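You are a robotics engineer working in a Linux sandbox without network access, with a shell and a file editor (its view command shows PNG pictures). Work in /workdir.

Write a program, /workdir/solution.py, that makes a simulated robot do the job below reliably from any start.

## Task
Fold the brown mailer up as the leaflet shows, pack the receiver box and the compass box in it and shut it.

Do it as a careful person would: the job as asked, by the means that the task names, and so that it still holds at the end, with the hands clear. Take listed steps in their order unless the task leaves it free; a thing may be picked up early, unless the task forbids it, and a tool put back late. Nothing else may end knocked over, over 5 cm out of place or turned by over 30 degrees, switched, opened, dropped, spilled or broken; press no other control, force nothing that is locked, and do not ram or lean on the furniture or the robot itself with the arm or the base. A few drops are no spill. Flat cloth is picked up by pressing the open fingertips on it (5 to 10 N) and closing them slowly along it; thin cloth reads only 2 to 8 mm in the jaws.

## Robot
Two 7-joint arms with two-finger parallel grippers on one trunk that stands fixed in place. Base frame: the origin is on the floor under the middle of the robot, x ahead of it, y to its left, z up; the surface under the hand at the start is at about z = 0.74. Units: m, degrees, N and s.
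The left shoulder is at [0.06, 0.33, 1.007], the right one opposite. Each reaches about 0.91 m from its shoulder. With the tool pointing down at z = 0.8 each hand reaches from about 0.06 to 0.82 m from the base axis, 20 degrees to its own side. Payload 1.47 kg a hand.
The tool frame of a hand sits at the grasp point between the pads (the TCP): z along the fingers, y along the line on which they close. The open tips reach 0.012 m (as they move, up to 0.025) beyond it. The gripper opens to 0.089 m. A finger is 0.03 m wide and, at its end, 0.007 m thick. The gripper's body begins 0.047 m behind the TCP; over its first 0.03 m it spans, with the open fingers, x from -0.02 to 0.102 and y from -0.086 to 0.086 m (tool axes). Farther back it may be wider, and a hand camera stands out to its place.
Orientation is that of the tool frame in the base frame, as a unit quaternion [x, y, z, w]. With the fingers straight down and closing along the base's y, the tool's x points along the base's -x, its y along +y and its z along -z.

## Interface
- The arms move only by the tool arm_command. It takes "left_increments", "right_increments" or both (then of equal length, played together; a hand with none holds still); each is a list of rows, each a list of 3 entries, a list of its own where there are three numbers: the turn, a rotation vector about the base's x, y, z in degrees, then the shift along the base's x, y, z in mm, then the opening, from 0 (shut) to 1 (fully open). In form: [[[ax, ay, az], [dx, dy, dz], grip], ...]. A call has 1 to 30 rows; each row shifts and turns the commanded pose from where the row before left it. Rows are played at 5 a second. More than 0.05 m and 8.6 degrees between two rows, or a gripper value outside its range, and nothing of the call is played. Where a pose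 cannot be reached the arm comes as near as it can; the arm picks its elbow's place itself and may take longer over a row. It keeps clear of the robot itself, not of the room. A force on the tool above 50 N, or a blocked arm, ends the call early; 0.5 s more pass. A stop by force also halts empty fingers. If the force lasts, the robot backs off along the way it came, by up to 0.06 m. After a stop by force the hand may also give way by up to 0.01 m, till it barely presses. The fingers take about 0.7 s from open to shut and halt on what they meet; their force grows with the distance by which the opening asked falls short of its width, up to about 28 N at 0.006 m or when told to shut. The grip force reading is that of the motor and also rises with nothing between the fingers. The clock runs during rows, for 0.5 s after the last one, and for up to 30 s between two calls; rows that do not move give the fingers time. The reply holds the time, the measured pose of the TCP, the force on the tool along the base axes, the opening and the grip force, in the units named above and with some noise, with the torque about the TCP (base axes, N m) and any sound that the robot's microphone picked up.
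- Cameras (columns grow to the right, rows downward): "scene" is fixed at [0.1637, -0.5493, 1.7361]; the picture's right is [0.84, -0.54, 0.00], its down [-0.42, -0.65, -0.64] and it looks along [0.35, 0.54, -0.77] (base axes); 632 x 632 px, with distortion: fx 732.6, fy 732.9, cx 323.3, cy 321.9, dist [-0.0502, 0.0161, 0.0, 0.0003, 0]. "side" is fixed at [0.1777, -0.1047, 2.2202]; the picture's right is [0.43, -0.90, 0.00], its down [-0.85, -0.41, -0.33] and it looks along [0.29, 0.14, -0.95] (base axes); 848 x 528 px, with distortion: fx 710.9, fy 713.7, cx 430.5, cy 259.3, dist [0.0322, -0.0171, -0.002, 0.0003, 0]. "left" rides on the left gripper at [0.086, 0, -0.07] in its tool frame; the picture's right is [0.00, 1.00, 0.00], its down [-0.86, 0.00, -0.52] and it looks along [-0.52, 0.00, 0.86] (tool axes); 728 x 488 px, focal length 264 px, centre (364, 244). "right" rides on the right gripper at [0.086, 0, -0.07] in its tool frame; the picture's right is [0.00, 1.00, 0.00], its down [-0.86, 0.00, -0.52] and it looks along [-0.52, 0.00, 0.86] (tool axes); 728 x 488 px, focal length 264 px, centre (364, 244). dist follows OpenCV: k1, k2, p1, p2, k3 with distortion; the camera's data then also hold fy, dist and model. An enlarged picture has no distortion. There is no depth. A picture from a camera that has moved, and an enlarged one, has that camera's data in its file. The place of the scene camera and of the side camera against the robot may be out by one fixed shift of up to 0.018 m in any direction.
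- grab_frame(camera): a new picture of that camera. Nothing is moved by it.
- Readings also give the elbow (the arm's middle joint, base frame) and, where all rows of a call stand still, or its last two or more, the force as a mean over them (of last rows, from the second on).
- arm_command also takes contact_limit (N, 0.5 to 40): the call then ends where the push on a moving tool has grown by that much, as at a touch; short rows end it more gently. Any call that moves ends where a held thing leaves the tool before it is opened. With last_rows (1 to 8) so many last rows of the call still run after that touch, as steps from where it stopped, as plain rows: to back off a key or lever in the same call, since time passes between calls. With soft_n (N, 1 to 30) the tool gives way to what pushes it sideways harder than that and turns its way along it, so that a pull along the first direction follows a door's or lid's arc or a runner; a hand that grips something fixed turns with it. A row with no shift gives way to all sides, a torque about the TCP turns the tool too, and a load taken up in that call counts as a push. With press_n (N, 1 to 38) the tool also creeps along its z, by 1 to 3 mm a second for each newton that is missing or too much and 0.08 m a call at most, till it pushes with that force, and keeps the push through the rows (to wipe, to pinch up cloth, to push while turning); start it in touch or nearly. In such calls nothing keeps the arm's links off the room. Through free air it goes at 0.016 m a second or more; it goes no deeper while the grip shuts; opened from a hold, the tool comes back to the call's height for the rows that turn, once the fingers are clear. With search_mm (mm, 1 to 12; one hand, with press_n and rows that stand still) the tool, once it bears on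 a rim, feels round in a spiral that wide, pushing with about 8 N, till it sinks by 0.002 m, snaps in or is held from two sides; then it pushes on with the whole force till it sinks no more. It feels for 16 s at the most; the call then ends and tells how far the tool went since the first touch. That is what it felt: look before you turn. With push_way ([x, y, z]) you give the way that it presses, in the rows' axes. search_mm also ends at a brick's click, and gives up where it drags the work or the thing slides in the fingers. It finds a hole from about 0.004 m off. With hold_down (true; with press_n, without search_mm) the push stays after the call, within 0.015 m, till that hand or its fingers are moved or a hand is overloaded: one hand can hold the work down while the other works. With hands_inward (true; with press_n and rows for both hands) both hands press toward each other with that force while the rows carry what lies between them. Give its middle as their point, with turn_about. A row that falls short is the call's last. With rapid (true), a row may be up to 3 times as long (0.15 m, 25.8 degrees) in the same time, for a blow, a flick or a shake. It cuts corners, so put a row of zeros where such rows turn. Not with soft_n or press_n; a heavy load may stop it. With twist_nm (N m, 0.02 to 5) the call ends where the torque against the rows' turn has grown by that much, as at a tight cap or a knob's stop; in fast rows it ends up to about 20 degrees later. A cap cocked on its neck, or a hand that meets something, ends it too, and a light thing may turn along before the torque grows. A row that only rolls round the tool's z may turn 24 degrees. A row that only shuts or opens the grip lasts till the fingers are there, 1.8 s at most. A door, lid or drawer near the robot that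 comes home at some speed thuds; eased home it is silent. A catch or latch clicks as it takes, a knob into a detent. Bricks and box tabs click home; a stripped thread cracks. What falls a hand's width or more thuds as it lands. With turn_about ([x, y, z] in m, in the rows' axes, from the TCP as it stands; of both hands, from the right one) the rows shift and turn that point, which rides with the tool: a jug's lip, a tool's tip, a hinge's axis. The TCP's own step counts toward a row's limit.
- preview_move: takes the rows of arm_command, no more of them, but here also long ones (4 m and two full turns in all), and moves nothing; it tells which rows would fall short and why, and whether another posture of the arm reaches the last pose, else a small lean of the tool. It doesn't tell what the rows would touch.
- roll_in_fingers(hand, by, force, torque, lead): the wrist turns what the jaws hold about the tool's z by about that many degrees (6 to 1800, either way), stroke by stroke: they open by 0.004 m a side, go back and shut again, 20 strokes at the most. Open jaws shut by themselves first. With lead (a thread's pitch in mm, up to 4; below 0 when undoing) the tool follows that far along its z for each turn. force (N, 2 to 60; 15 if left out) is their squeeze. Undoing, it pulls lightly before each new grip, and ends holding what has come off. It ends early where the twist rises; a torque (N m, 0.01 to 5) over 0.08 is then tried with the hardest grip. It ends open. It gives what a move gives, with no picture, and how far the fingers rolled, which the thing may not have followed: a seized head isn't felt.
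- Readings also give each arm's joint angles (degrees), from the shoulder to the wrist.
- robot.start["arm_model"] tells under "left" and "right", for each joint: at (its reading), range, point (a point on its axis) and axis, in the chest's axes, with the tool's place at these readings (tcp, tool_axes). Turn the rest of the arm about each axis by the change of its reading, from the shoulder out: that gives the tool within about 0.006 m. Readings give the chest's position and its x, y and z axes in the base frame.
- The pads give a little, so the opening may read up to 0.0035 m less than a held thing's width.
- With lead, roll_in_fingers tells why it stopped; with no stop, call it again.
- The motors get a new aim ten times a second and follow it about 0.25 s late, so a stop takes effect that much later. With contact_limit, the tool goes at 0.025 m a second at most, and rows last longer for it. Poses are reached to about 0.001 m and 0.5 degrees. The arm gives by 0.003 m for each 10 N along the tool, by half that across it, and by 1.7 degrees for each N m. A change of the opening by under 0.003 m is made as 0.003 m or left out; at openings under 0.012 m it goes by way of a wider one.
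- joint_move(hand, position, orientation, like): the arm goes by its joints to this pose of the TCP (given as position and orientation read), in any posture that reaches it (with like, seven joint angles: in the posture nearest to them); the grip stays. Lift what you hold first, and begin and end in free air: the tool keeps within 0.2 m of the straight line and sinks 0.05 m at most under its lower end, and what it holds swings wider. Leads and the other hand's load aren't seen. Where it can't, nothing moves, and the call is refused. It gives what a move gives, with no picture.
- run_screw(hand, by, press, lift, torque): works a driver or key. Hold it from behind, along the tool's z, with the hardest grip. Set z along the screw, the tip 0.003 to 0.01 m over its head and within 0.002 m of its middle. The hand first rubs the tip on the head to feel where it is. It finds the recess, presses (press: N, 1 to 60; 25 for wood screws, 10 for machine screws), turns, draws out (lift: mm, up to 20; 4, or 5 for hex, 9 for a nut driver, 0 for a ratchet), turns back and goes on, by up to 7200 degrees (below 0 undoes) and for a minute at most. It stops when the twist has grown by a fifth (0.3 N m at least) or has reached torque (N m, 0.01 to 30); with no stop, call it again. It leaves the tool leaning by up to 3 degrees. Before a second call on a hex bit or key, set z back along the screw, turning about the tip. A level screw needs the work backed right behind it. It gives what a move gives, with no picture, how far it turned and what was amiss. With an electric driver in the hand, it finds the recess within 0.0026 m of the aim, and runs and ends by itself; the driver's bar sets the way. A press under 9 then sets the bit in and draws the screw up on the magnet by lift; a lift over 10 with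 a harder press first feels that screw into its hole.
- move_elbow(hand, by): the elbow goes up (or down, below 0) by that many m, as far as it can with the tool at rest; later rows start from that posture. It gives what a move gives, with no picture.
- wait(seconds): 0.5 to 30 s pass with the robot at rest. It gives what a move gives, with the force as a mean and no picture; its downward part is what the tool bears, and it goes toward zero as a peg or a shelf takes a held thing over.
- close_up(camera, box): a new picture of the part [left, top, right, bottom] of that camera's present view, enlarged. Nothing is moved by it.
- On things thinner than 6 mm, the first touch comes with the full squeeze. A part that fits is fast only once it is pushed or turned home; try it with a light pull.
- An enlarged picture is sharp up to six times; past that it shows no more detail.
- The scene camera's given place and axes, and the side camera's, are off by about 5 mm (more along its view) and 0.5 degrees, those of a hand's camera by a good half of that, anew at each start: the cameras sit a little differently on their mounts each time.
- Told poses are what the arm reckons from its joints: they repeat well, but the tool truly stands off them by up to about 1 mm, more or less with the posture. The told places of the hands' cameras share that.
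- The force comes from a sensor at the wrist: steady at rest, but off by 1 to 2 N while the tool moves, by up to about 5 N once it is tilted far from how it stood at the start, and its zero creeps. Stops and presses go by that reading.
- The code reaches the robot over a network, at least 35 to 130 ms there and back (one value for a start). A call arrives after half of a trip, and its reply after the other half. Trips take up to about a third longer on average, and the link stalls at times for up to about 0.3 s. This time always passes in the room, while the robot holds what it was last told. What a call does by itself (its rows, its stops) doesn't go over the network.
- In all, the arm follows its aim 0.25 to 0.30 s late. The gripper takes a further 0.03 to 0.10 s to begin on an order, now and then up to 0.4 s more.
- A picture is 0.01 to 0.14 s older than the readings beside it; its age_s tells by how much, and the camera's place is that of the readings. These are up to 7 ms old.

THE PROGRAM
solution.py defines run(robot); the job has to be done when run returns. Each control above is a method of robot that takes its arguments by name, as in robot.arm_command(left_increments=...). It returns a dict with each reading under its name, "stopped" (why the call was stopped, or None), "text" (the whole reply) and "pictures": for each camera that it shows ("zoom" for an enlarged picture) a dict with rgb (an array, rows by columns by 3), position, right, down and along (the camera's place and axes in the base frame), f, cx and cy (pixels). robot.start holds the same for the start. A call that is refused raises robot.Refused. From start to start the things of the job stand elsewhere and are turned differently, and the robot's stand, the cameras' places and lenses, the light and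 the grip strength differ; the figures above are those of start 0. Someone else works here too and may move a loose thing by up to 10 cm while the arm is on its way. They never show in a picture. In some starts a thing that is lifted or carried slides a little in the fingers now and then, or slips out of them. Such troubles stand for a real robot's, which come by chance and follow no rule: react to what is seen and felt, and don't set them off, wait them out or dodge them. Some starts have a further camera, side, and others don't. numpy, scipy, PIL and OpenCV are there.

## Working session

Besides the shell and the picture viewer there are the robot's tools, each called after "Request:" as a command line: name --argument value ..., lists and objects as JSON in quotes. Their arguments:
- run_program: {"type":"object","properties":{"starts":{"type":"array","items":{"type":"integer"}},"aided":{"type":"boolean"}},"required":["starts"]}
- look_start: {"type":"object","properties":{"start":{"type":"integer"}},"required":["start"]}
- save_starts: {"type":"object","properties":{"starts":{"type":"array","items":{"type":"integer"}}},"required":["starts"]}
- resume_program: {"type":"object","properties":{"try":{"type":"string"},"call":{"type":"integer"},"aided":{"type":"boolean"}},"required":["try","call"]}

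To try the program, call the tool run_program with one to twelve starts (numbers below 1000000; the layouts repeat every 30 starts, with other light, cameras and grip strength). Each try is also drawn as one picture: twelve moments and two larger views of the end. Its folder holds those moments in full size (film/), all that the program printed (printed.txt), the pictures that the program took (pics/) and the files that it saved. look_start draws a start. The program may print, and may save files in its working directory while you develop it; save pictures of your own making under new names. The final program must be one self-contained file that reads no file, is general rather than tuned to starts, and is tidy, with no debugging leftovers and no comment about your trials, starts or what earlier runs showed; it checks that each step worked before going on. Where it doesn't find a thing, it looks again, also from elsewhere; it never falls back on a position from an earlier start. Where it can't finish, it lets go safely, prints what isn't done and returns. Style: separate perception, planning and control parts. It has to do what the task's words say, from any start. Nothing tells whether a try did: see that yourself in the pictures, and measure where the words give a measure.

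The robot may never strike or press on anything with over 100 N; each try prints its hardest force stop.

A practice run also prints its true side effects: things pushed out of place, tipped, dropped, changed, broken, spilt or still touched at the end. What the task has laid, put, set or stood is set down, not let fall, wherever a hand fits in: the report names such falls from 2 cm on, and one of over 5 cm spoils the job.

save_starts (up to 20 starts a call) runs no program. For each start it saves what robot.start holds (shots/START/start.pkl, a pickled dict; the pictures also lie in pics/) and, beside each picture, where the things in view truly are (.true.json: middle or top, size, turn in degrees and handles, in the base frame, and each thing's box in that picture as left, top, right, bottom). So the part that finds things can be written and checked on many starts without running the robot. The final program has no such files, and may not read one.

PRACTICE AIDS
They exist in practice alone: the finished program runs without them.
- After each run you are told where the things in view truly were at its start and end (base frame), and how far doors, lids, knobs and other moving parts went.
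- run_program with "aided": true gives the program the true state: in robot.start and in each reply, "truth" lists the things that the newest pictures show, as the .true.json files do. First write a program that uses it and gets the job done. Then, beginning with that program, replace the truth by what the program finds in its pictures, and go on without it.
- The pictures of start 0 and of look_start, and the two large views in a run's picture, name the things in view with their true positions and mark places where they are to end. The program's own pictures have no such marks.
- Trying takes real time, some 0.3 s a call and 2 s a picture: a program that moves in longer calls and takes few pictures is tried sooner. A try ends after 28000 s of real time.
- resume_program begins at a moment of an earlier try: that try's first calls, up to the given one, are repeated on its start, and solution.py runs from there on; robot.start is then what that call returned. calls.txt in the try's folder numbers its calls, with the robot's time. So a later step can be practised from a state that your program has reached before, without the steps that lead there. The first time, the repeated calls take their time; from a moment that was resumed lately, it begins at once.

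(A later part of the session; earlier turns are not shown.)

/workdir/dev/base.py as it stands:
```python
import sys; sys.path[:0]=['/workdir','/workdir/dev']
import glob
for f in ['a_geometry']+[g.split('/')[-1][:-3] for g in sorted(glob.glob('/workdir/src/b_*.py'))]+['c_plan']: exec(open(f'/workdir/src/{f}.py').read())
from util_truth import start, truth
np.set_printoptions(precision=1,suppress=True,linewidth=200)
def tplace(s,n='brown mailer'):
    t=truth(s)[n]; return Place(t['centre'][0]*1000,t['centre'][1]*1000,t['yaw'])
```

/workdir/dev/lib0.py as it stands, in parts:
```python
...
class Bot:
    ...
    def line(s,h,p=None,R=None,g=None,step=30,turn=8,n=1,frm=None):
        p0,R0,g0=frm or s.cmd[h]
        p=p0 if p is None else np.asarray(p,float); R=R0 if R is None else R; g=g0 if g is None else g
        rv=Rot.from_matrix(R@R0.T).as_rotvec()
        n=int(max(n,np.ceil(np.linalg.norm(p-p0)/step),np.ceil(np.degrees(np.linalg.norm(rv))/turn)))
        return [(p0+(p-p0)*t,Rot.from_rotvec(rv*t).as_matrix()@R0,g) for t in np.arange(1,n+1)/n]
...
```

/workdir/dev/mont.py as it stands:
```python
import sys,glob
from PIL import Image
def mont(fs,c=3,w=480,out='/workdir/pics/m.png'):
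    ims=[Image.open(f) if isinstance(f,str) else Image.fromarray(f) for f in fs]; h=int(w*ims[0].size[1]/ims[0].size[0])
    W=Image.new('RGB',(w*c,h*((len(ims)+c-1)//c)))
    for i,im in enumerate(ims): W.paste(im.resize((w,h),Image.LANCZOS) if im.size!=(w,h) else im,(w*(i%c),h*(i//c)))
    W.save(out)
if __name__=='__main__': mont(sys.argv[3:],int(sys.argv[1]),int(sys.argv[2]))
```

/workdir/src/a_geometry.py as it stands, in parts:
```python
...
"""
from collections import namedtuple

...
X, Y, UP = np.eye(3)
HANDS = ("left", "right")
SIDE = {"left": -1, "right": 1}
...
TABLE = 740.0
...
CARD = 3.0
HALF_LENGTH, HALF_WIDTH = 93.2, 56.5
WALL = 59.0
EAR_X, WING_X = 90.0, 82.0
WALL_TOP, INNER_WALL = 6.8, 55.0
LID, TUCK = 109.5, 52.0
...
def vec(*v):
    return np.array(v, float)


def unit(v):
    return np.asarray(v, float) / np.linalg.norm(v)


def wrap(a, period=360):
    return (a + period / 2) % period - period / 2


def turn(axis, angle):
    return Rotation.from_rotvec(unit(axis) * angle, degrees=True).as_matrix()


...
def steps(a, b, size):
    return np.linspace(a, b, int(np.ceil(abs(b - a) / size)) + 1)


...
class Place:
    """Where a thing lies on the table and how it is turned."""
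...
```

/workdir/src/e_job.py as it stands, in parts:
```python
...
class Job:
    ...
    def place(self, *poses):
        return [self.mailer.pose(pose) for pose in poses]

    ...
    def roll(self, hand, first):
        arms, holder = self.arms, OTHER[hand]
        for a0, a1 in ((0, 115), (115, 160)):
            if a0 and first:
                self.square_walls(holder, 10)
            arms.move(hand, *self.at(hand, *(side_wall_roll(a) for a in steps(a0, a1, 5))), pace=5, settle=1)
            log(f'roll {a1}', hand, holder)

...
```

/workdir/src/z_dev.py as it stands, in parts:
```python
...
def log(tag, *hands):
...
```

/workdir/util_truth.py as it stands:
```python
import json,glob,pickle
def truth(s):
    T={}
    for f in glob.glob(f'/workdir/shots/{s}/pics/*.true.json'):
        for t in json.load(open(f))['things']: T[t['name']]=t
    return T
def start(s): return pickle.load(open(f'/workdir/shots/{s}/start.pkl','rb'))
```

```bash
cd /workdir && cat > src/b_perception.py <<'EOF'


# ======================================================================================
# Perception: the things' outlines are fitted to the hand cameras' pictures
# ======================================================================================

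Panel = namedtuple("Panel", "parent hinge outward outline")
Shape = namedtuple("Shape", "panels thickness tint")
State = namedtuple("State", "place angles")
Fit = namedtuple("Fit", "state found share")


def both_halves(*half):
    return np.array([*half, *[(-x, y) for x, y in reversed(half)]], float)


def strip(x0, x1, y0, y1):
    return np.array([(x0, -y0), (x1, -y1), (x1, y1), (x0, y0)], float)


def mailer_panels():
    panels = {
        "base": Panel(None, 0, None, strip(-HALF_LENGTH, HALF_LENGTH, HALF_WIDTH, HALF_WIDTH)),
        "front": Panel("base", HALF_WIDTH, -Y, both_halves((90, -56.5), (90, -115.2), (11, -115.2), (5, -106))),
        "back": Panel("base", HALF_WIDTH, Y, both_halves((90, 56.5), (90, 115.5))),
        "lid": Panel("back", HALF_WIDTH + WALL, Y, both_halves((82, 115.5), (82, 225))),
        "tuck": Panel("lid", HALF_WIDTH + WALL + LID, Y, both_halves((74, 225), (74, 256), (71, 266), (64, 273), (54, 276))),
    }
    ear = np.array([(90, 57.5), (136, 58), (140, 62), (139, 100), (114, 113), (90, 115)], float)
    wing = np.array([(82, 218), (128, 201), (128, 165), (118, 149), (105, 133), (93, 123), (82, 119)], float)
    top, inner = HALF_LENGTH + WALL, HALF_LENGTH + WALL + WALL_TOP
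    for hand, side in SIDE.items():
        for name, parent, hinge, outline in (
                ("front ear", "front", EAR_X, ear * (1, -1)), ("back ear", "back", EAR_X, ear), ("wing", "lid", WING_X, wing),
                ("wall", "base", HALF_LENGTH, strip(HALF_LENGTH, top, 57, 57)),
                ("top", hand + " wall", top, strip(top, inner, 55, 54)),
                ("inner", hand + " top", inner, strip(inner, inner + INNER_WALL, 53, 50))):
            panels[f"{hand} {name}"] = Panel(parent, hinge, X * side, outline * (side, 1))
    return panels


def box_shape(length, width, height, tint):
    return Shape({"base": Panel(None, 0, None, strip(-length / 2, length / 2, width / 2, width / 2))}, height, tint)


MAILER = Shape(mailer_panels(), CARD, vec(0.20, -0.26))
BOXES = {"receiver": box_shape(75, 45, 16, vec(-0.15, 0.22)), "compass": box_shape(56, 52, 17, vec(0.3, -0.03))}


def panel_frames(shape, state):
    """For each panel, the turn and the shift that bring it from the flat blank to where it is."""
    frames = {}
    for name, panel in shape.panels.items():
        R, t = frames[panel.parent] if panel.parent else (state.place.R, state.place.origin)
        if state.angles.get(name):
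            crease = panel.outward * panel.hinge + UP * CARD / 2
            fold = turn(np.cross(panel.outward, UP), state.angles[name])
            R, t = R @ fold, t + R @ (crease - fold @ crease)
        frames[name] = R, t
    return frames


def faces(shape, state):
    """The polygons that bound the thing."""
    for name, (R, t) in panel_frames(shape, state).items():
        outline = shape.panels[name].outline
        under = np.c_[outline, np.zeros(len(outline))] @ R.T + t
        over = under + R[:, 2] * shape.thickness
        yield under
        yield over
        yield from np.stack([under, over, np.roll(over, 1, 0), np.roll(under, 1, 0)], axis=1)


def rim(shape, spacing):
    """Points round each panel's two faces in the flat blank: panel numbers, points and tangents."""
    numbers, points, tangents = [], [], []
    for number, panel in enumerate(shape.panels.values()):
        for a, b in zip(panel.outline, np.roll(panel.outline, 1, 0)):
            count = round(np.linalg.norm(b - a) / spacing)
            for share, z in product((np.arange(count) + 0.5) / max(count, 1), (0, shape.thickness)):
                numbers.append(number)
                points.append((*(a + share * (b - a)), z))
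                tangents.append((*unit(b - a), 0))
    return np.array(numbers), np.array(points), np.array(tangents)


def posed(shape, state, numbers, points):
    R, t = map(np.array, zip(*panel_frames(shape, state).values()))
    return np.einsum("nij,nj->ni", R[numbers], points) + t[numbers]


def sampled(image, pixels):
    """The image's values at these places, zero outside it."""
    flat = pixels.reshape(len(pixels), -1, 2).astype(np.float32)
    return cv2.remap(image, flat, None, cv2.INTER_LINEAR).reshape(pixels.shape[:-1])


class Camera:
    """What is known of a hand's camera: how it sits on its mount, and the table's colour in it."""

    def __init__(self):
        self.mount, self.table = np.zeros(6), None


class View:
    """One picture. Colours are taken as log ratios against the table's, which light and shade leave alone."""

    def __init__(self, picture, camera, bodies, edge):
        self.camera, self.f = camera, picture["f"]
        self.centre = vec(picture["cx"], picture["cy"]) - 0.5
        self.eye = np.array(picture["position"]) * 1000
        self.axes = Rotation.from_matrix([picture[axis] for axis in ("right", "down", "along")]).as_matrix()
        logs = np.log(cv2.GaussianBlur(picture["rgb"].astype(np.float32), (0, 0), 0.6) + 4)
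        light, colour = logs[..., 1], logs[..., ::2] - logs[..., 1:2]
        ground = self.ground(light.shape)
        self.known = (light > 3) & ~self.hidden(light.shape, bodies) & (ground[..., 0] > edge)
        if camera.table is None:
            middle = self.known & (np.abs(ground[..., :2] - (650, 0)) < (170, 450)).all(axis=2) & (light > 4)
            camera.table = self.commonest(colour[middle]), np.median(light[middle])
        table, brightness = camera.table
        for reach in (0.07, 0.04):
            near = self.known & (light > brightness - 0.7) & (np.linalg.norm(colour - table, axis=2) < reach)
            table = colour[near].mean(axis=0) if near.sum() > 3000 else table
        self.colour, self.light = colour - np.float32(table), light - brightness

    @staticmethod
    def commonest(colours):
        counts, reds, blues = np.histogram2d(*colours.T, bins=30, range=((-0.18, 0.12), (-0.25, 0.05)))
        red, blue = np.unravel_index(cv2.GaussianBlur(counts, (0, 0), 1.5).argmax(), counts.shape)
        return vec(reds[red], blues[blue]) + 0.005

    def frame(self, mount=None):
        mount = self.camera.mount if mount is None else mount
        return self.eye + mount[:3] @ self.axes, Rotation.from_rotvec(mount[3:], degrees=True).as_matrix() @ self.axes

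    def project(self, points, mount=None):
        """The points' pixels and depths."""
        eye, axes = self.frame(mount)
        local = (points - eye) @ axes.T
        depth = np.maximum(local[..., 2], 20)
        return self.centre + self.f * local[..., :2] / depth[..., None], depth

    def ground(self, size):
        """Where each pixel's ray meets the table's plane."""
        eye, axes = self.frame()
        rows, columns = np.indices(size)
        rays = np.dstack([(columns - self.centre[0]) / self.f, (rows - self.centre[1]) / self.f, np.ones(size)]) @ axes
        return eye + rays * ((eye[2] - TABLE) / np.maximum(-rays[..., 2:], 1e-3))

    def hidden(self, size, bodies):
        """The pixels that the hand's own shut fingers or the given spheres cover."""
        mask = np.zeros(size, np.uint8)
        cv2.fillPoly(mask, [np.int32(both_halves((22, 22), (50, 100), (120, 160), (200, 175), (300, 250)) + self.centre)], 1)
        for pixel, depth, radius in zip(*self.project(bodies[:, :3]), bodies[:, 3]):
            if depth > radius:
                cv2.circle(mask, tuple(map(int, pixel)), int(self.f * radius / depth), 1, -1)
        return mask > 0

    def bare(self):
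        """Where the table itself shows."""
        smooth = cv2.GaussianBlur(self.colour, (0, 0), 1)
        return np.float32(self.known & (np.linalg.norm(smooth, axis=2) < 0.05) & (self.light > -0.9))

    def evidence(self, tint):
        """1 where the colour is that of a thing of this tint, -1 where it is not, 0 where nothing can be told."""
        share = self.colour @ np.float32(tint / (tint @ tint))
        stray = np.abs(self.colour @ np.float32(unit((-tint[1], tint[0]))))
        share[stray > 0.05 + 0.45 * np.linalg.norm(tint) * np.abs(share)] = 0
        return np.clip(2 * share - 1, -1, 1) * self.known

    def silhouette(self, shape, state, scale=1):
        mask = np.zeros(np.multiply(self.known.shape, scale), np.uint8)
        for face in faces(shape, state):
            pixels = (self.project(face)[0] + 0.5) * scale - 0.5
            cv2.fillPoly(mask, [np.int32(pixels * 16)], 1, shift=4)
        return mask

    def contour(self, shape, state, spacing=5):
        """The points of the rim that lie on the thing's outline, with their pixels and outward normals."""
        numbers, points, tangents = rim(shape, spacing)
        pixels = self.project(posed(shape, state, numbers, points))[0]
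        along = self.project(posed(shape, state, numbers, points + tangents))[0] - pixels
        normals = along[:, ::-1] * (1, -1) / np.maximum(np.linalg.norm(along, axis=1, keepdims=True), 1e-6)
        probes = pixels[:, None] + normals[:, None] * vec(-4, -2, -0.6, 0.6, 2, 4)[:, None]
        covered = sampled(np.float32(self.silhouette(shape, state, 3)), (probes + 0.5) * 3 - 0.5) > 0.5
        outward = covered[:, 1:3].all(axis=1) & ~covered[:, 3:].any(axis=1)
        inward = covered[:, 3:5].all(axis=1) & ~covered[:, :3].any(axis=1)
        normals[inward] *= -1
        keep = outward | inward
        return numbers[keep], points[keep], pixels[keep], normals[keep]


def find_edges(evidence, pixels, normals, reach):
    """How far along each normal the thing ends, whether it was found to, and whether that could be told."""
    offsets = np.arange(-reach - 3, reach + 3.1, 0.5)
    profiles = sampled(evidence, pixels[:, None] + normals[:, None] * offsets[:, None])
    windows = np.lib.stride_tricks.sliding_window_view(profiles, 13, axis=1)
    drops = windows[..., :6].mean(axis=2) - windows[..., 7:].mean(axis=2)
    best = (drops - 0.02 * np.abs(offsets[6:-6])).argmax(axis=1)
    rows = np.arange(len(best))
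    where = offsets[best + 6] + windows[rows, best, 3:10].sum(axis=1) / 4
    return where, drops[rows, best] > 1.2, (windows[:, 2 * reach] != 0).all(axis=1)


def fit_outline(views, shape, state, loose=(), calibrate=False, reaches=(10, 5, 3, 3)):
    """Refines the thing's place, its loose creases and, if asked, the cameras' mounts."""
    cameras = list(dict.fromkeys(view.camera for view in views)) if calibrate else []
    evidence = [view.evidence(shape.tint) for view in views]
    prior = np.r_[state.place.x, state.place.y, state.place.yaw, 0, [state.angles.get(name, 0) for name in loose], np.zeros(6 * len(cameras))]
    spread = np.r_[30, 30, 10, 0.1, [3] * len(loose), [0.7, 0.7, 0.7, 0.08, 0.08, 0.08] * len(cameras)]
    values = np.r_[prior[:4 + len(loose)], *(camera.mount for camera in cameras)]

    def unpack(v):
        return State(Place(*v[:3]), {**state.angles, **dict(zip(loose, v[4:]))}), dict(zip(cameras, v[4 + len(loose):].reshape(-1, 6)))

    def misfit(v):
        guess, mounts = unpack(v)
        errors = [(v - prior) / spread]
        for view, numbers, points, normals, edges in matches:
            pixels = view.project(posed(shape, guess, numbers, points), mounts.get(view.camera))[0]
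            error = ((pixels - edges) * normals).sum(axis=1) + v[3]
            errors.append(error / (1 + (2 * error / reach) ** 2) ** 0.35)
        return np.concatenate(errors)

    for reach in reaches:
        matches, tested = [], 0
        for view, image in zip(views, evidence):
            numbers, points, pixels, normals = view.contour(shape, unpack(values)[0])
            if len(numbers):
                where, found, told = find_edges(image, pixels, normals, reach)
                matches.append((view, numbers[found], points[found], normals[found], (pixels + normals * where[:, None])[found]))
                tested += (found | told).sum()
        values = least_squares(misfit, values, x_scale=np.minimum(spread, 1), max_nfev=6).x
        for camera, mount in unpack(values)[1].items():
            camera.mount = mount
    close = int((np.abs(misfit(values)[len(values):]) < 1.2).sum())
    return Fit(unpack(values)[0], close, close / max(tested, 1))


def search_place(views, shape, state, span, yaw_span, step):
    """The place within these spans at which the thing's outline suits the pictures best."""
    size = max(np.abs(panel.outline).max() for panel in shape.panels.values())
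    shifts = np.array([(x, y, 0) for x in steps(-span[0], span[0], step) for y in steps(-span[1], span[1], step)])
    yaws = steps(-yaw_span, yaw_span, np.degrees(1.3 * step / size))
    scores = np.zeros((len(yaws), len(shifts)))
    for view in views:
        numbers, points, _, normals = view.contour(shape, state, size / 14)
        if not len(numbers):
            continue
        image, middles = view.evidence(shape.tint), posed(shape, state, numbers, points) - state.place.origin
        outward = normals @ view.frame()[1][:2] * step * 0.8
        for score, yaw in zip(scores, yaws):
            for side in (-1, 1):
                probes = (middles + side * outward) @ turn(UP, yaw).T + state.place.origin
                score -= side * sampled(image, view.project(shifts[:, None] + probes)[0]).sum(axis=1)
    yaw, shift = np.unravel_index(scores.argmax(), scores.shape)
    return state._replace(place=Place(*(state.place.origin + shifts[shift])[:2], state.place.yaw + yaws[yaw]))


def search_angle(views, shape, state, name, angles):
    """The one of these angles at which the crease suits the pictures best."""
    evidence = [view.evidence(shape.tint) for view in views]

    def score(angle):
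        guess = state._replace(angles={**state.angles, name: angle})
        return sum(image[view.silhouette(shape, guess) > 0].sum() for view, image in zip(views, evidence))
    return max(angles, key=score)


class Table:
    """A map of the table top from above."""
    CELL = 4.0
    GRID = np.stack(np.meshgrid(np.arange(200, 1000, CELL), np.arange(-700, 700, CELL), [TABLE], indexing="ij"), -1)[:, :, 0]

    def __init__(self, views):
        self.bare = np.max([sampled(view.bare(), view.project(self.GRID)[0]) for view in views], axis=0) > 0.6
        rows = self.bare[:, np.abs(self.GRID[0, :, 1]) < 420].sum(axis=1)
        rise = np.convolve(rows, (1, 1, 1, 0, -1, -1, -1), "same")
        self.edge = self.GRID[np.argmax(rise[:90]), 0, 0]
EOF
sed -i 's/^from collections import namedtuple$/from collections import namedtuple\nfrom itertools import product/' src/a_geometry.py
cat > dev/p1.py <<'EOF'
exec(open('/workdir/dev/base.py').read())
import json,time
from PIL import Image
from mont import mont
def load(f):
    d=json.load(open(f[:-4]+'.json')); d['rgb']=np.array(Image.open(f).convert('RGB')); return d
def overlay(v,pic,shape,state):
    im=pic['rgb'].copy()
    n,p,px,nr=v.contour(shape,state); w,f,t=find_edges(v.evidence(shape.tint),px,nr,3)
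    for q,ff,tt,ww in zip(px,f,t,w): cv2.circle(im,tuple(np.int32(q*8)),8,(0,255,0) if ff and abs(ww)<1.5 else (255,0,0) if tt else (0,0,255),-1,shift=3)
    return im
if __name__=='__main__':
  ims=[]
  for d in sys.argv[1:]:
    s=int(d.split('start')[1].strip('/')); fs=[f for f in sorted(glob.glob(d+'/pics/*.png')) if '/000_' not in f and ('left' in f or 'right' in f)][:6]
    cams={h:Camera() for h in HANDS}; pics=[load(f) for f in fs]; hs=['left' if 'left' in f else 'right' for f in fs]
    t0=time.time(); none=np.zeros((0,4))
    V=[View(p,cams[h],none,0) for p,h in zip(pics[:2],hs)]
    T=Table(V); V=[View(p,cams[h],none,T.edge+4) for p,h in zip(pics,hs)]
    t1=time.time(); st=search_place(V[:2],MAILER,State(Place(560,0,0),{}),(200,300),180,14); t2=time.time()
    f=fit_outline(V[:2],MAILER,st); t3=time.time(); g=fit_outline(V,MAILER,f.state,calibrate=True); t4=time.time()
    tp=tplace(s%30); e=lambda st:vec(st.place.x-tp.x,st.place.y-tp.y,wrap(st.place.yaw-tp.yaw))
    print(s,'edge',T.edge,e(st),e(f.state),f[1:],e(g.state),g[1:],'t',np.diff([t0,t1,t2,t3,t4]))
    np.set_printoptions(precision=2); print('  ',[cams[h].mount for h in HANDS],'single',*[e(fit_outline([v],MAILER,g.state).state)-e(g.state) for v in V]); np.set_printoptions(precision=1)
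    for n,b in BOXES.items():
        st=search_place(V[:2],b,State(Place(600,0,0),{}),(260,520),90,8); f=fit_outline(V[:2],b,st,reaches=(5,3,2)); tp=tplace(s%30,n+' box'); print('  ',n,e(st),e(f.state),f[1:],time.time()-t4)
    ims+=[overlay(V[0],pics[0],MAILER,g.state),overlay(V[3],pics[3],MAILER,g.state),np.dstack([T.bare[::-1,::-1].astype('u1')*255]*3)]
  mont(ims,3,500)
EOF
python3 dev/p1.py runs/051_start*
```

```text
1 edge 484.0 [ 7.1 -2.3  1.5] [ 1.5  0.2 -0.2] (343, np.float64(0.6673151750972762)) [ 1.5  1.9 -0.2] (1131, np.float64(0.842144452717796)) t [1.6 6.7 0.6 2.1]
   [array([ 0.44,  1.42, -4.48, -0.19, -0.1 , -0.12]), array([-2.68,  2.14, -0.22,  0.09,  0.1 , -0.22])] single [ 0.73  0.35 -0.01] [-0.06  0.06  0.02] [0.45 0.38 0.15] [0.64 0.04 0.04] [-0.44  0.03 -0.13] [-0.11 -0.55  0.1 ]
   receiver [   1.   -2. -170.] [ -0.    1.2 179.9] (87, np.float64(0.87)) 8.250268936157227
   compass [ -1.   5. 176.] [ -0.3   0.6 179.7] (91, np.float64(1.0)) 14.56485891342163
10 edge 328.0 [5.6 8.  0.8] [-0.5  1.7 -0.2] (547, np.float64(0.7792022792022792)) [-1.   0.  -0.2] (1482, np.float64(0.7631307929969104)) t [1.  7.  0.6 2.5]
   [array([ 1.98, -1.51,  6.75,  0.15, -0.24, -0.05]), array([ 0.96, -0.21,  6.05,  0.11,  0.2 , -0.07])] single [0.22 0.53 0.09] [-0.02 -0.86 -0.05] [0.52 0.99 0.16] [ 0.02 -1.46 -0.09] [-0.   -0.17 -0.18] [0.96 0.9  0.21]
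   receiver [  -1.   -3. -171.] [  -1.4    1.1 -178.8] (89, np.float64(0.8640776699029126)) 8.507807970046997
   compass [  3.   1. -90.] [  4.2  -0.7 -90.2] (56, np.float64(0.5283018867924528)) 14.134131669998169
28 edge 428.0 [ 5.1 -3.8 -0.5] [-2.1 -1.   0.1] (578, np.float64(0.7896174863387978)) [-0.   0.6  0.1] (1418, np.float64(0.7471022128556375)) t [0.9 7.  0.7 2.5]
   [array([-0.72, -1.38, -0.56, -0.09,  0.15, -0.2 ]), array([ 0.57, -2.58,  2.3 , -0.07,  0.28,  0.04])] single [0.47 1.1  0.11] [-0.3  -0.93 -0.15] [0.65 0.83 0.19] [1.54 1.47 0.37] [-0.25 -0.4  -0.19] [0.73 0.26 0.17]
   receiver [ 4.  4. -1.] [0.6 1.1 0.3] (101, np.float64(0.9805825242718447)) 8.37537407875061
   compass [-1.  2. -6.] [-1.3  0.2 -0. ] (87, np.float64(1.0)) 13.240868330001831
```

View /workdir/pics/m.png

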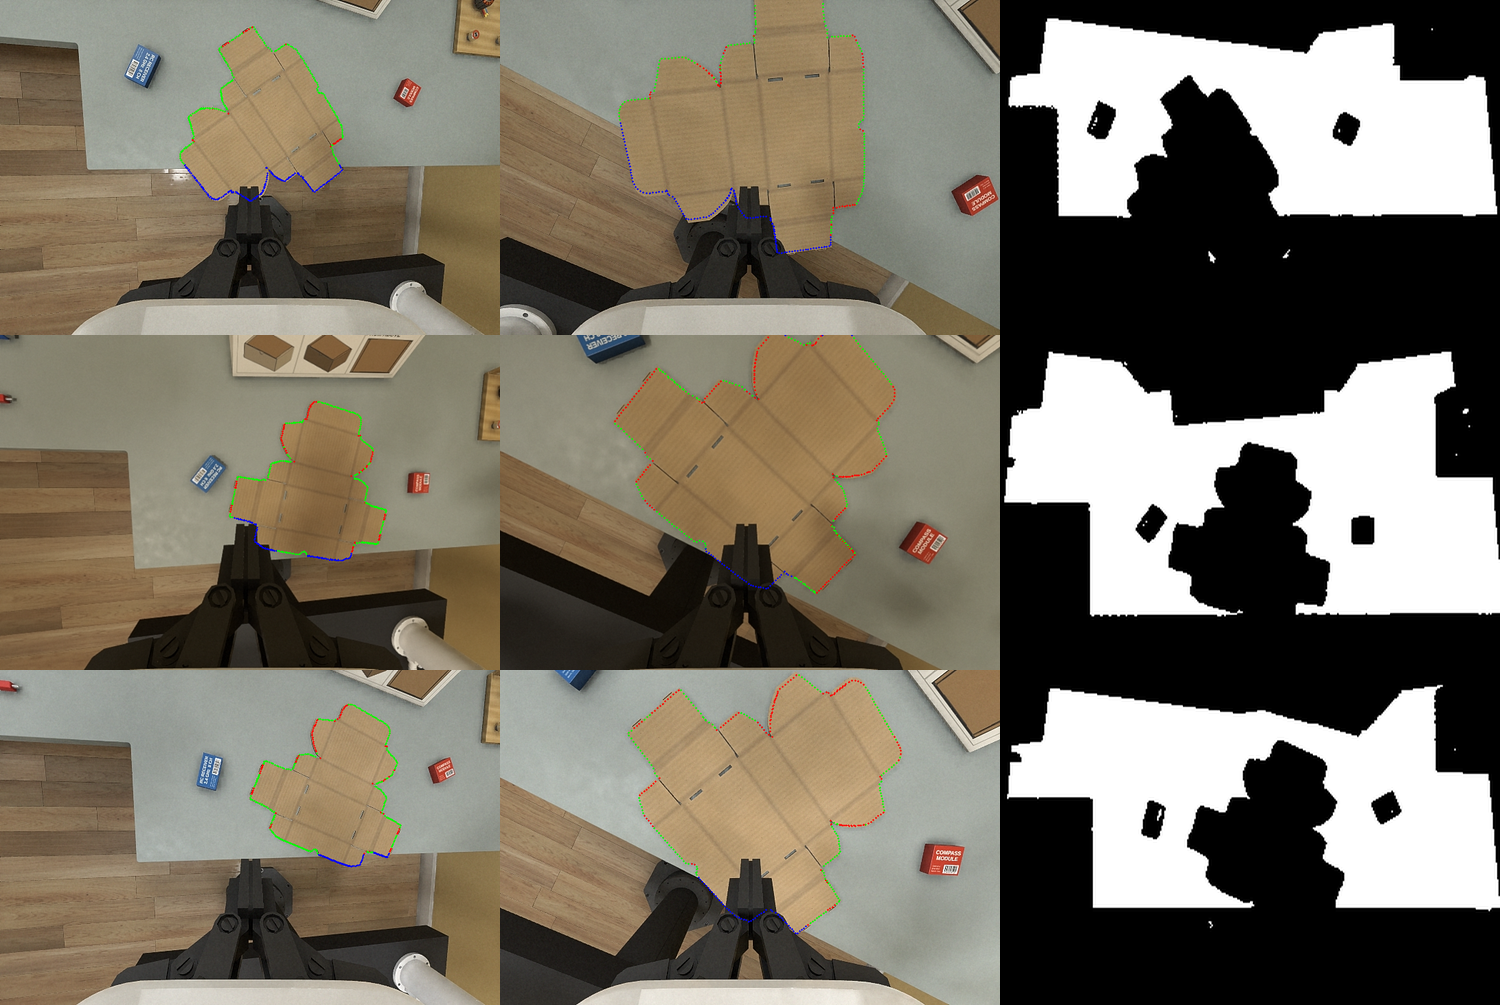

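```bash
cd /workdir && python3 -c "
from util_truth import truth
print(set(tuple(truth(s)['brown mailer']['size']) for s in range(30)))
print(set(tuple(truth(s)['brown mailer']['foot_top_z']) for s in range(30)))
for n in truth(1): print(n, set(tuple(truth(s)[n]['size']) for s in range(30) if n in truth(s)))" | cut -c1-200
cat > dev/p2.py <<'EOF'
exec(open('/workdir/dev/p1.py').read().split("if __name__")[0])
K=4; im=np.full((400*K,230*K,3),255,'u1'); cols=[(255,0,0),(0,160,0),(0,0,255)]
px=lambda p:(int((abs(p[0]))*K*8),int((282-p[1])*K*8))
for col,d in zip(cols,sorted(glob.glob('runs/051_start*'))):
    s=int(d.split('start')[1]); fs=[f for f in sorted(glob.glob(d+'/pics/*.png')) if '/000_' not in f][:6]
    cams={h:Camera() for h in HANDS}; pics=[load(f) for f in fs]; hs=['left' if 'left' in f else 'right' for f in fs]; none=np.zeros((0,4))
    V=[View(p,cams[h],none,0) for p,h in zip(pics[:2],hs)]; T=Table(V); V=[View(p,cams[h],none,T.edge+4) for p,h in zip(pics,hs)]
    g=fit_outline(V,MAILER,State(tplace(s),{}),calibrate=True)
    print(s,g[1:],[cams[h].mount for h in HANDS])
    for v in V[2:]:
        st=fit_outline([v],MAILER,g.state).state
        n,p,q,nr=v.contour(MAILER,st,1.5); w,f,t=find_edges(v.evidence(MAILER.tint),q,nr,6); e=(q+nr*w[:,None])[f]
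        eye,ax=v.frame(); rays=np.c_[(e-v.centre)/v.f,np.ones(len(e))]@ax; P=st.place.local(eye+rays*((TABLE+p[f,2]-eye[2])/rays[:,2])[:,None])
        for a in P: cv2.circle(im,px(a),8,col,-1,shift=3)
for x in range(0,230,10): cv2.line(im,(x*K,0),(x*K,2000),(215,215,215)); cv2.putText(im,str(x),(x*K,12),0,.35,(0,0,0))
for y in range(-110,290,10): cv2.line(im,(0,(282-y)*K),(2000,(282-y)*K),(215,215,215)); cv2.putText(im,str(y),(0,(282-y)*K),0,.35,(0,0,0))
for pn in MAILER.panels.values(): cv2.polylines(im,[np.int32([px(a) for a in pn.outline])],True,(0,0,0),1,shift=3)
Image.fromarray(im).save('pics/m.png')
EOF
python3 dev/p2.py
```

```text
{(0.186, 0.113, 0.003)}
{(0.74, 0.743)}
brown mailer {(0.186, 0.113, 0.003)}
receiver box {(0.075, 0.045, 0.016)}
brown mailer inside {(0.142, 0.086)}
compass box {(0.056, 0.052, 0.017)}
1 (1128, np.float64(0.844311377245509)) [array([ 0.5,  1.4, -4.5, -0.2, -0.1, -0.1]), array([-2.7,  2.1, -0.2,  0.1,  0.1, -0.2])]
10 (1469, np.float64(0.760351966873706)) [array([ 2. , -1.5,  6.8,  0.1, -0.2, -0.1]), array([ 0.8, -0.2,  6.1,  0.1,  0.2, -0.1])]
28 (1415, np.float64(0.7459146020031628)) [array([-0.7, -1.5, -0.6, -0.1,  0.1, -0.2]), array([ 0.6, -2.6,  2.2, -0.1,  0.3,  0. ])]
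```

View /workdir/pics/m.png

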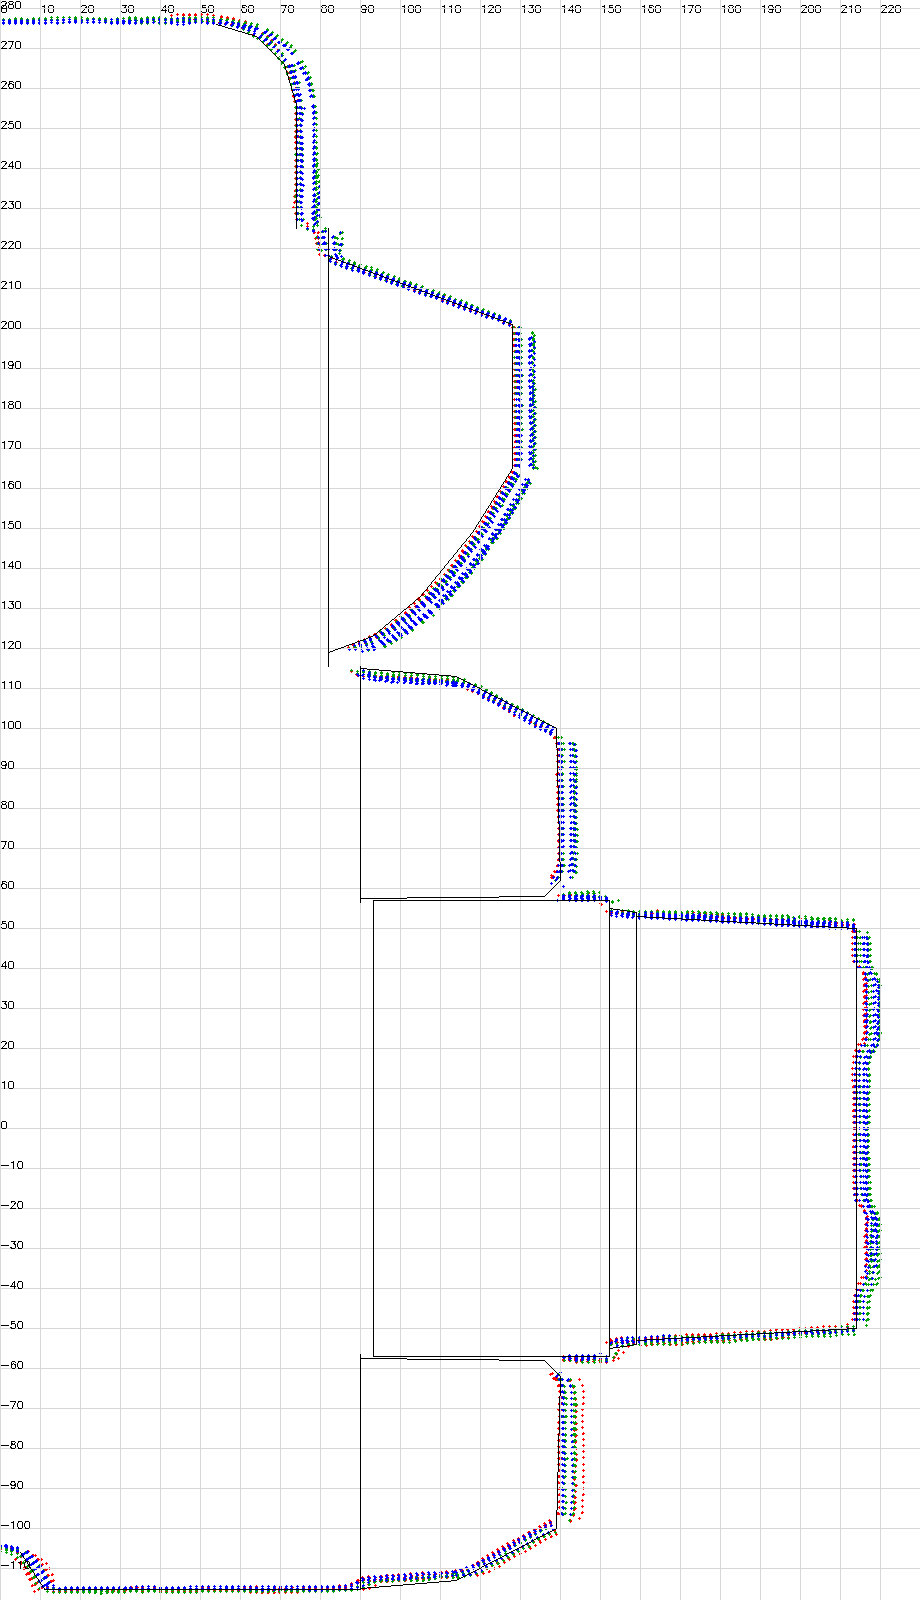

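```bash
cd /workdir && python3 - <<'EOF'
s=open('src/b_perception.py').read()
s=s.replace("both_halves((74, 225), (74, 256), (71, 266), (64, 273), (54, 276))","both_halves((76.5, 225), (76.5, 257), (74.5, 266), (66, 274), (55, 277))")
s=s.replace("[(90, 57.5), (136, 58), (140, 62), (139, 100), (114, 113), (90, 115)]","[(90, 58), (138, 58), (142, 63), (142, 97), (116, 111), (90, 113)]")
s=s.replace("[(82, 218), (128, 201), (128, 165), (118, 149), (105, 133), (93, 123), (82, 119)]","[(82, 218), (131.3, 200.5), (131.3, 164), (121, 147), (108, 132), (94, 121.5), (82, 118)]")
s=s.replace('''("inner", hand + " top", inner, strip(inner, inner + INNER_WALL, 53, 50))):''','''("inner", hand + " top", inner, tabbed)):''')
s=s.replace('''    for hand, side in SIDE.items():
        for name, parent''','''    tabbed = both_halves((53.5, inner), (50.5, 215.5), (40, 215.5), (38, 218.3), (21, 218.3), (19, 215.5))[:, ::-1]
    for hand, side in SIDE.items():
        for name, parent''')
s=s.replace("strip(top, inner, 55, 54)","strip(top, inner, 53.5, 53.5)").replace("(11, -115.2), (5, -106)","(11, -115.2), (9, -109), (4, -105)")
open('src/b_perception.py','w').write(s)
EOF
python3 dev/p2.py; python3 dev/p1.py runs/051_start* | grep -v box | grep -v -e receiver -e compass;  python3 dev/p2.py >/dev/null
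```

```text
1 (1304, np.float64(0.9644970414201184)) [array([ 0.1,  0.8, -4.1, -0.1, -0.2, -0.1]), array([-2.7,  2. ,  0.3,  0.1,  0.1, -0.1])]
10 (1858, np.float64(0.9636929460580913)) [array([ 1.9, -0.4,  6.6,  0. , -0.2, -0.1]), array([-0.2,  1.5,  5.6, -0. ,  0.1, -0.1])]
28 (1823, np.float64(0.9529534762153685)) [array([-0.2, -0.3, -1. , -0.2,  0.2, -0.2]), array([-1.5, -1.4,  1.7, -0.2,  0. ,  0.2])]
1 edge 484.0 [ 7.1 -2.3  1.5] [ 0.8 -1.8  0.2] (343, np.float64(0.6533333333333333)) [-0.2  0.7 -0. ] (1304, np.float64(0.9644970414201184)) t [1.3 6.6 0.7 2.1]
   [array([ 0.11,  0.83, -4.08, -0.12, -0.15, -0.14]), array([-2.69,  2.03,  0.32,  0.09,  0.11, -0.15])] single [ 0.52  0.31 -0.02] [-0.24 -0.07  0.03] [0.32 0.58 0.01] [0.55 0.04 0.02] [-0.92 -0.13 -0.11] [-0.58 -0.58 -0.03]
10 edge 328.0 [ 5.6 -6.   0.8] [ 0.1  1.5 -0.2] (673, np.float64(0.9360222531293463)) [-1.  -0.  -0.3] (1856, np.float64(0.9636552440290758)) t [0.9 5.6 0.4 1.7]
   [array([ 1.91, -0.43,  6.57,  0.04, -0.24, -0.13]), array([-0.2 ,  1.55,  5.61, -0.01,  0.07, -0.15])] single [ 0.09 -0.16 -0.03] [-0.18 -0.33  0.04] [ 0.12 -0.06  0.01] [-0.03 -0.03  0.01] [ 0.05  0.25 -0.01] [ 0.07  0.14 -0.03]
28 edge 428.0 [ 5.1 -3.8 -0.5] [-2.  -1.3  0.3] (685, np.float64(0.9383561643835616)) [0.  0.4 0.4] (1830, np.float64(0.953125)) t [0.9 5.3 0.5 1.3]
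   [array([-0.24, -0.31, -0.97, -0.19,  0.2 , -0.15]), array([-1.49, -1.43,  1.72, -0.18,  0.02,  0.18])] single [-0.08  0.1  -0.02] [-0.    0.06  0.01] [ 0.26  0.67 -0.04] [0.35 0.04 0.05] [-0.36 -0.1  -0.01] [-0.15 -0.53 -0.  ]
```

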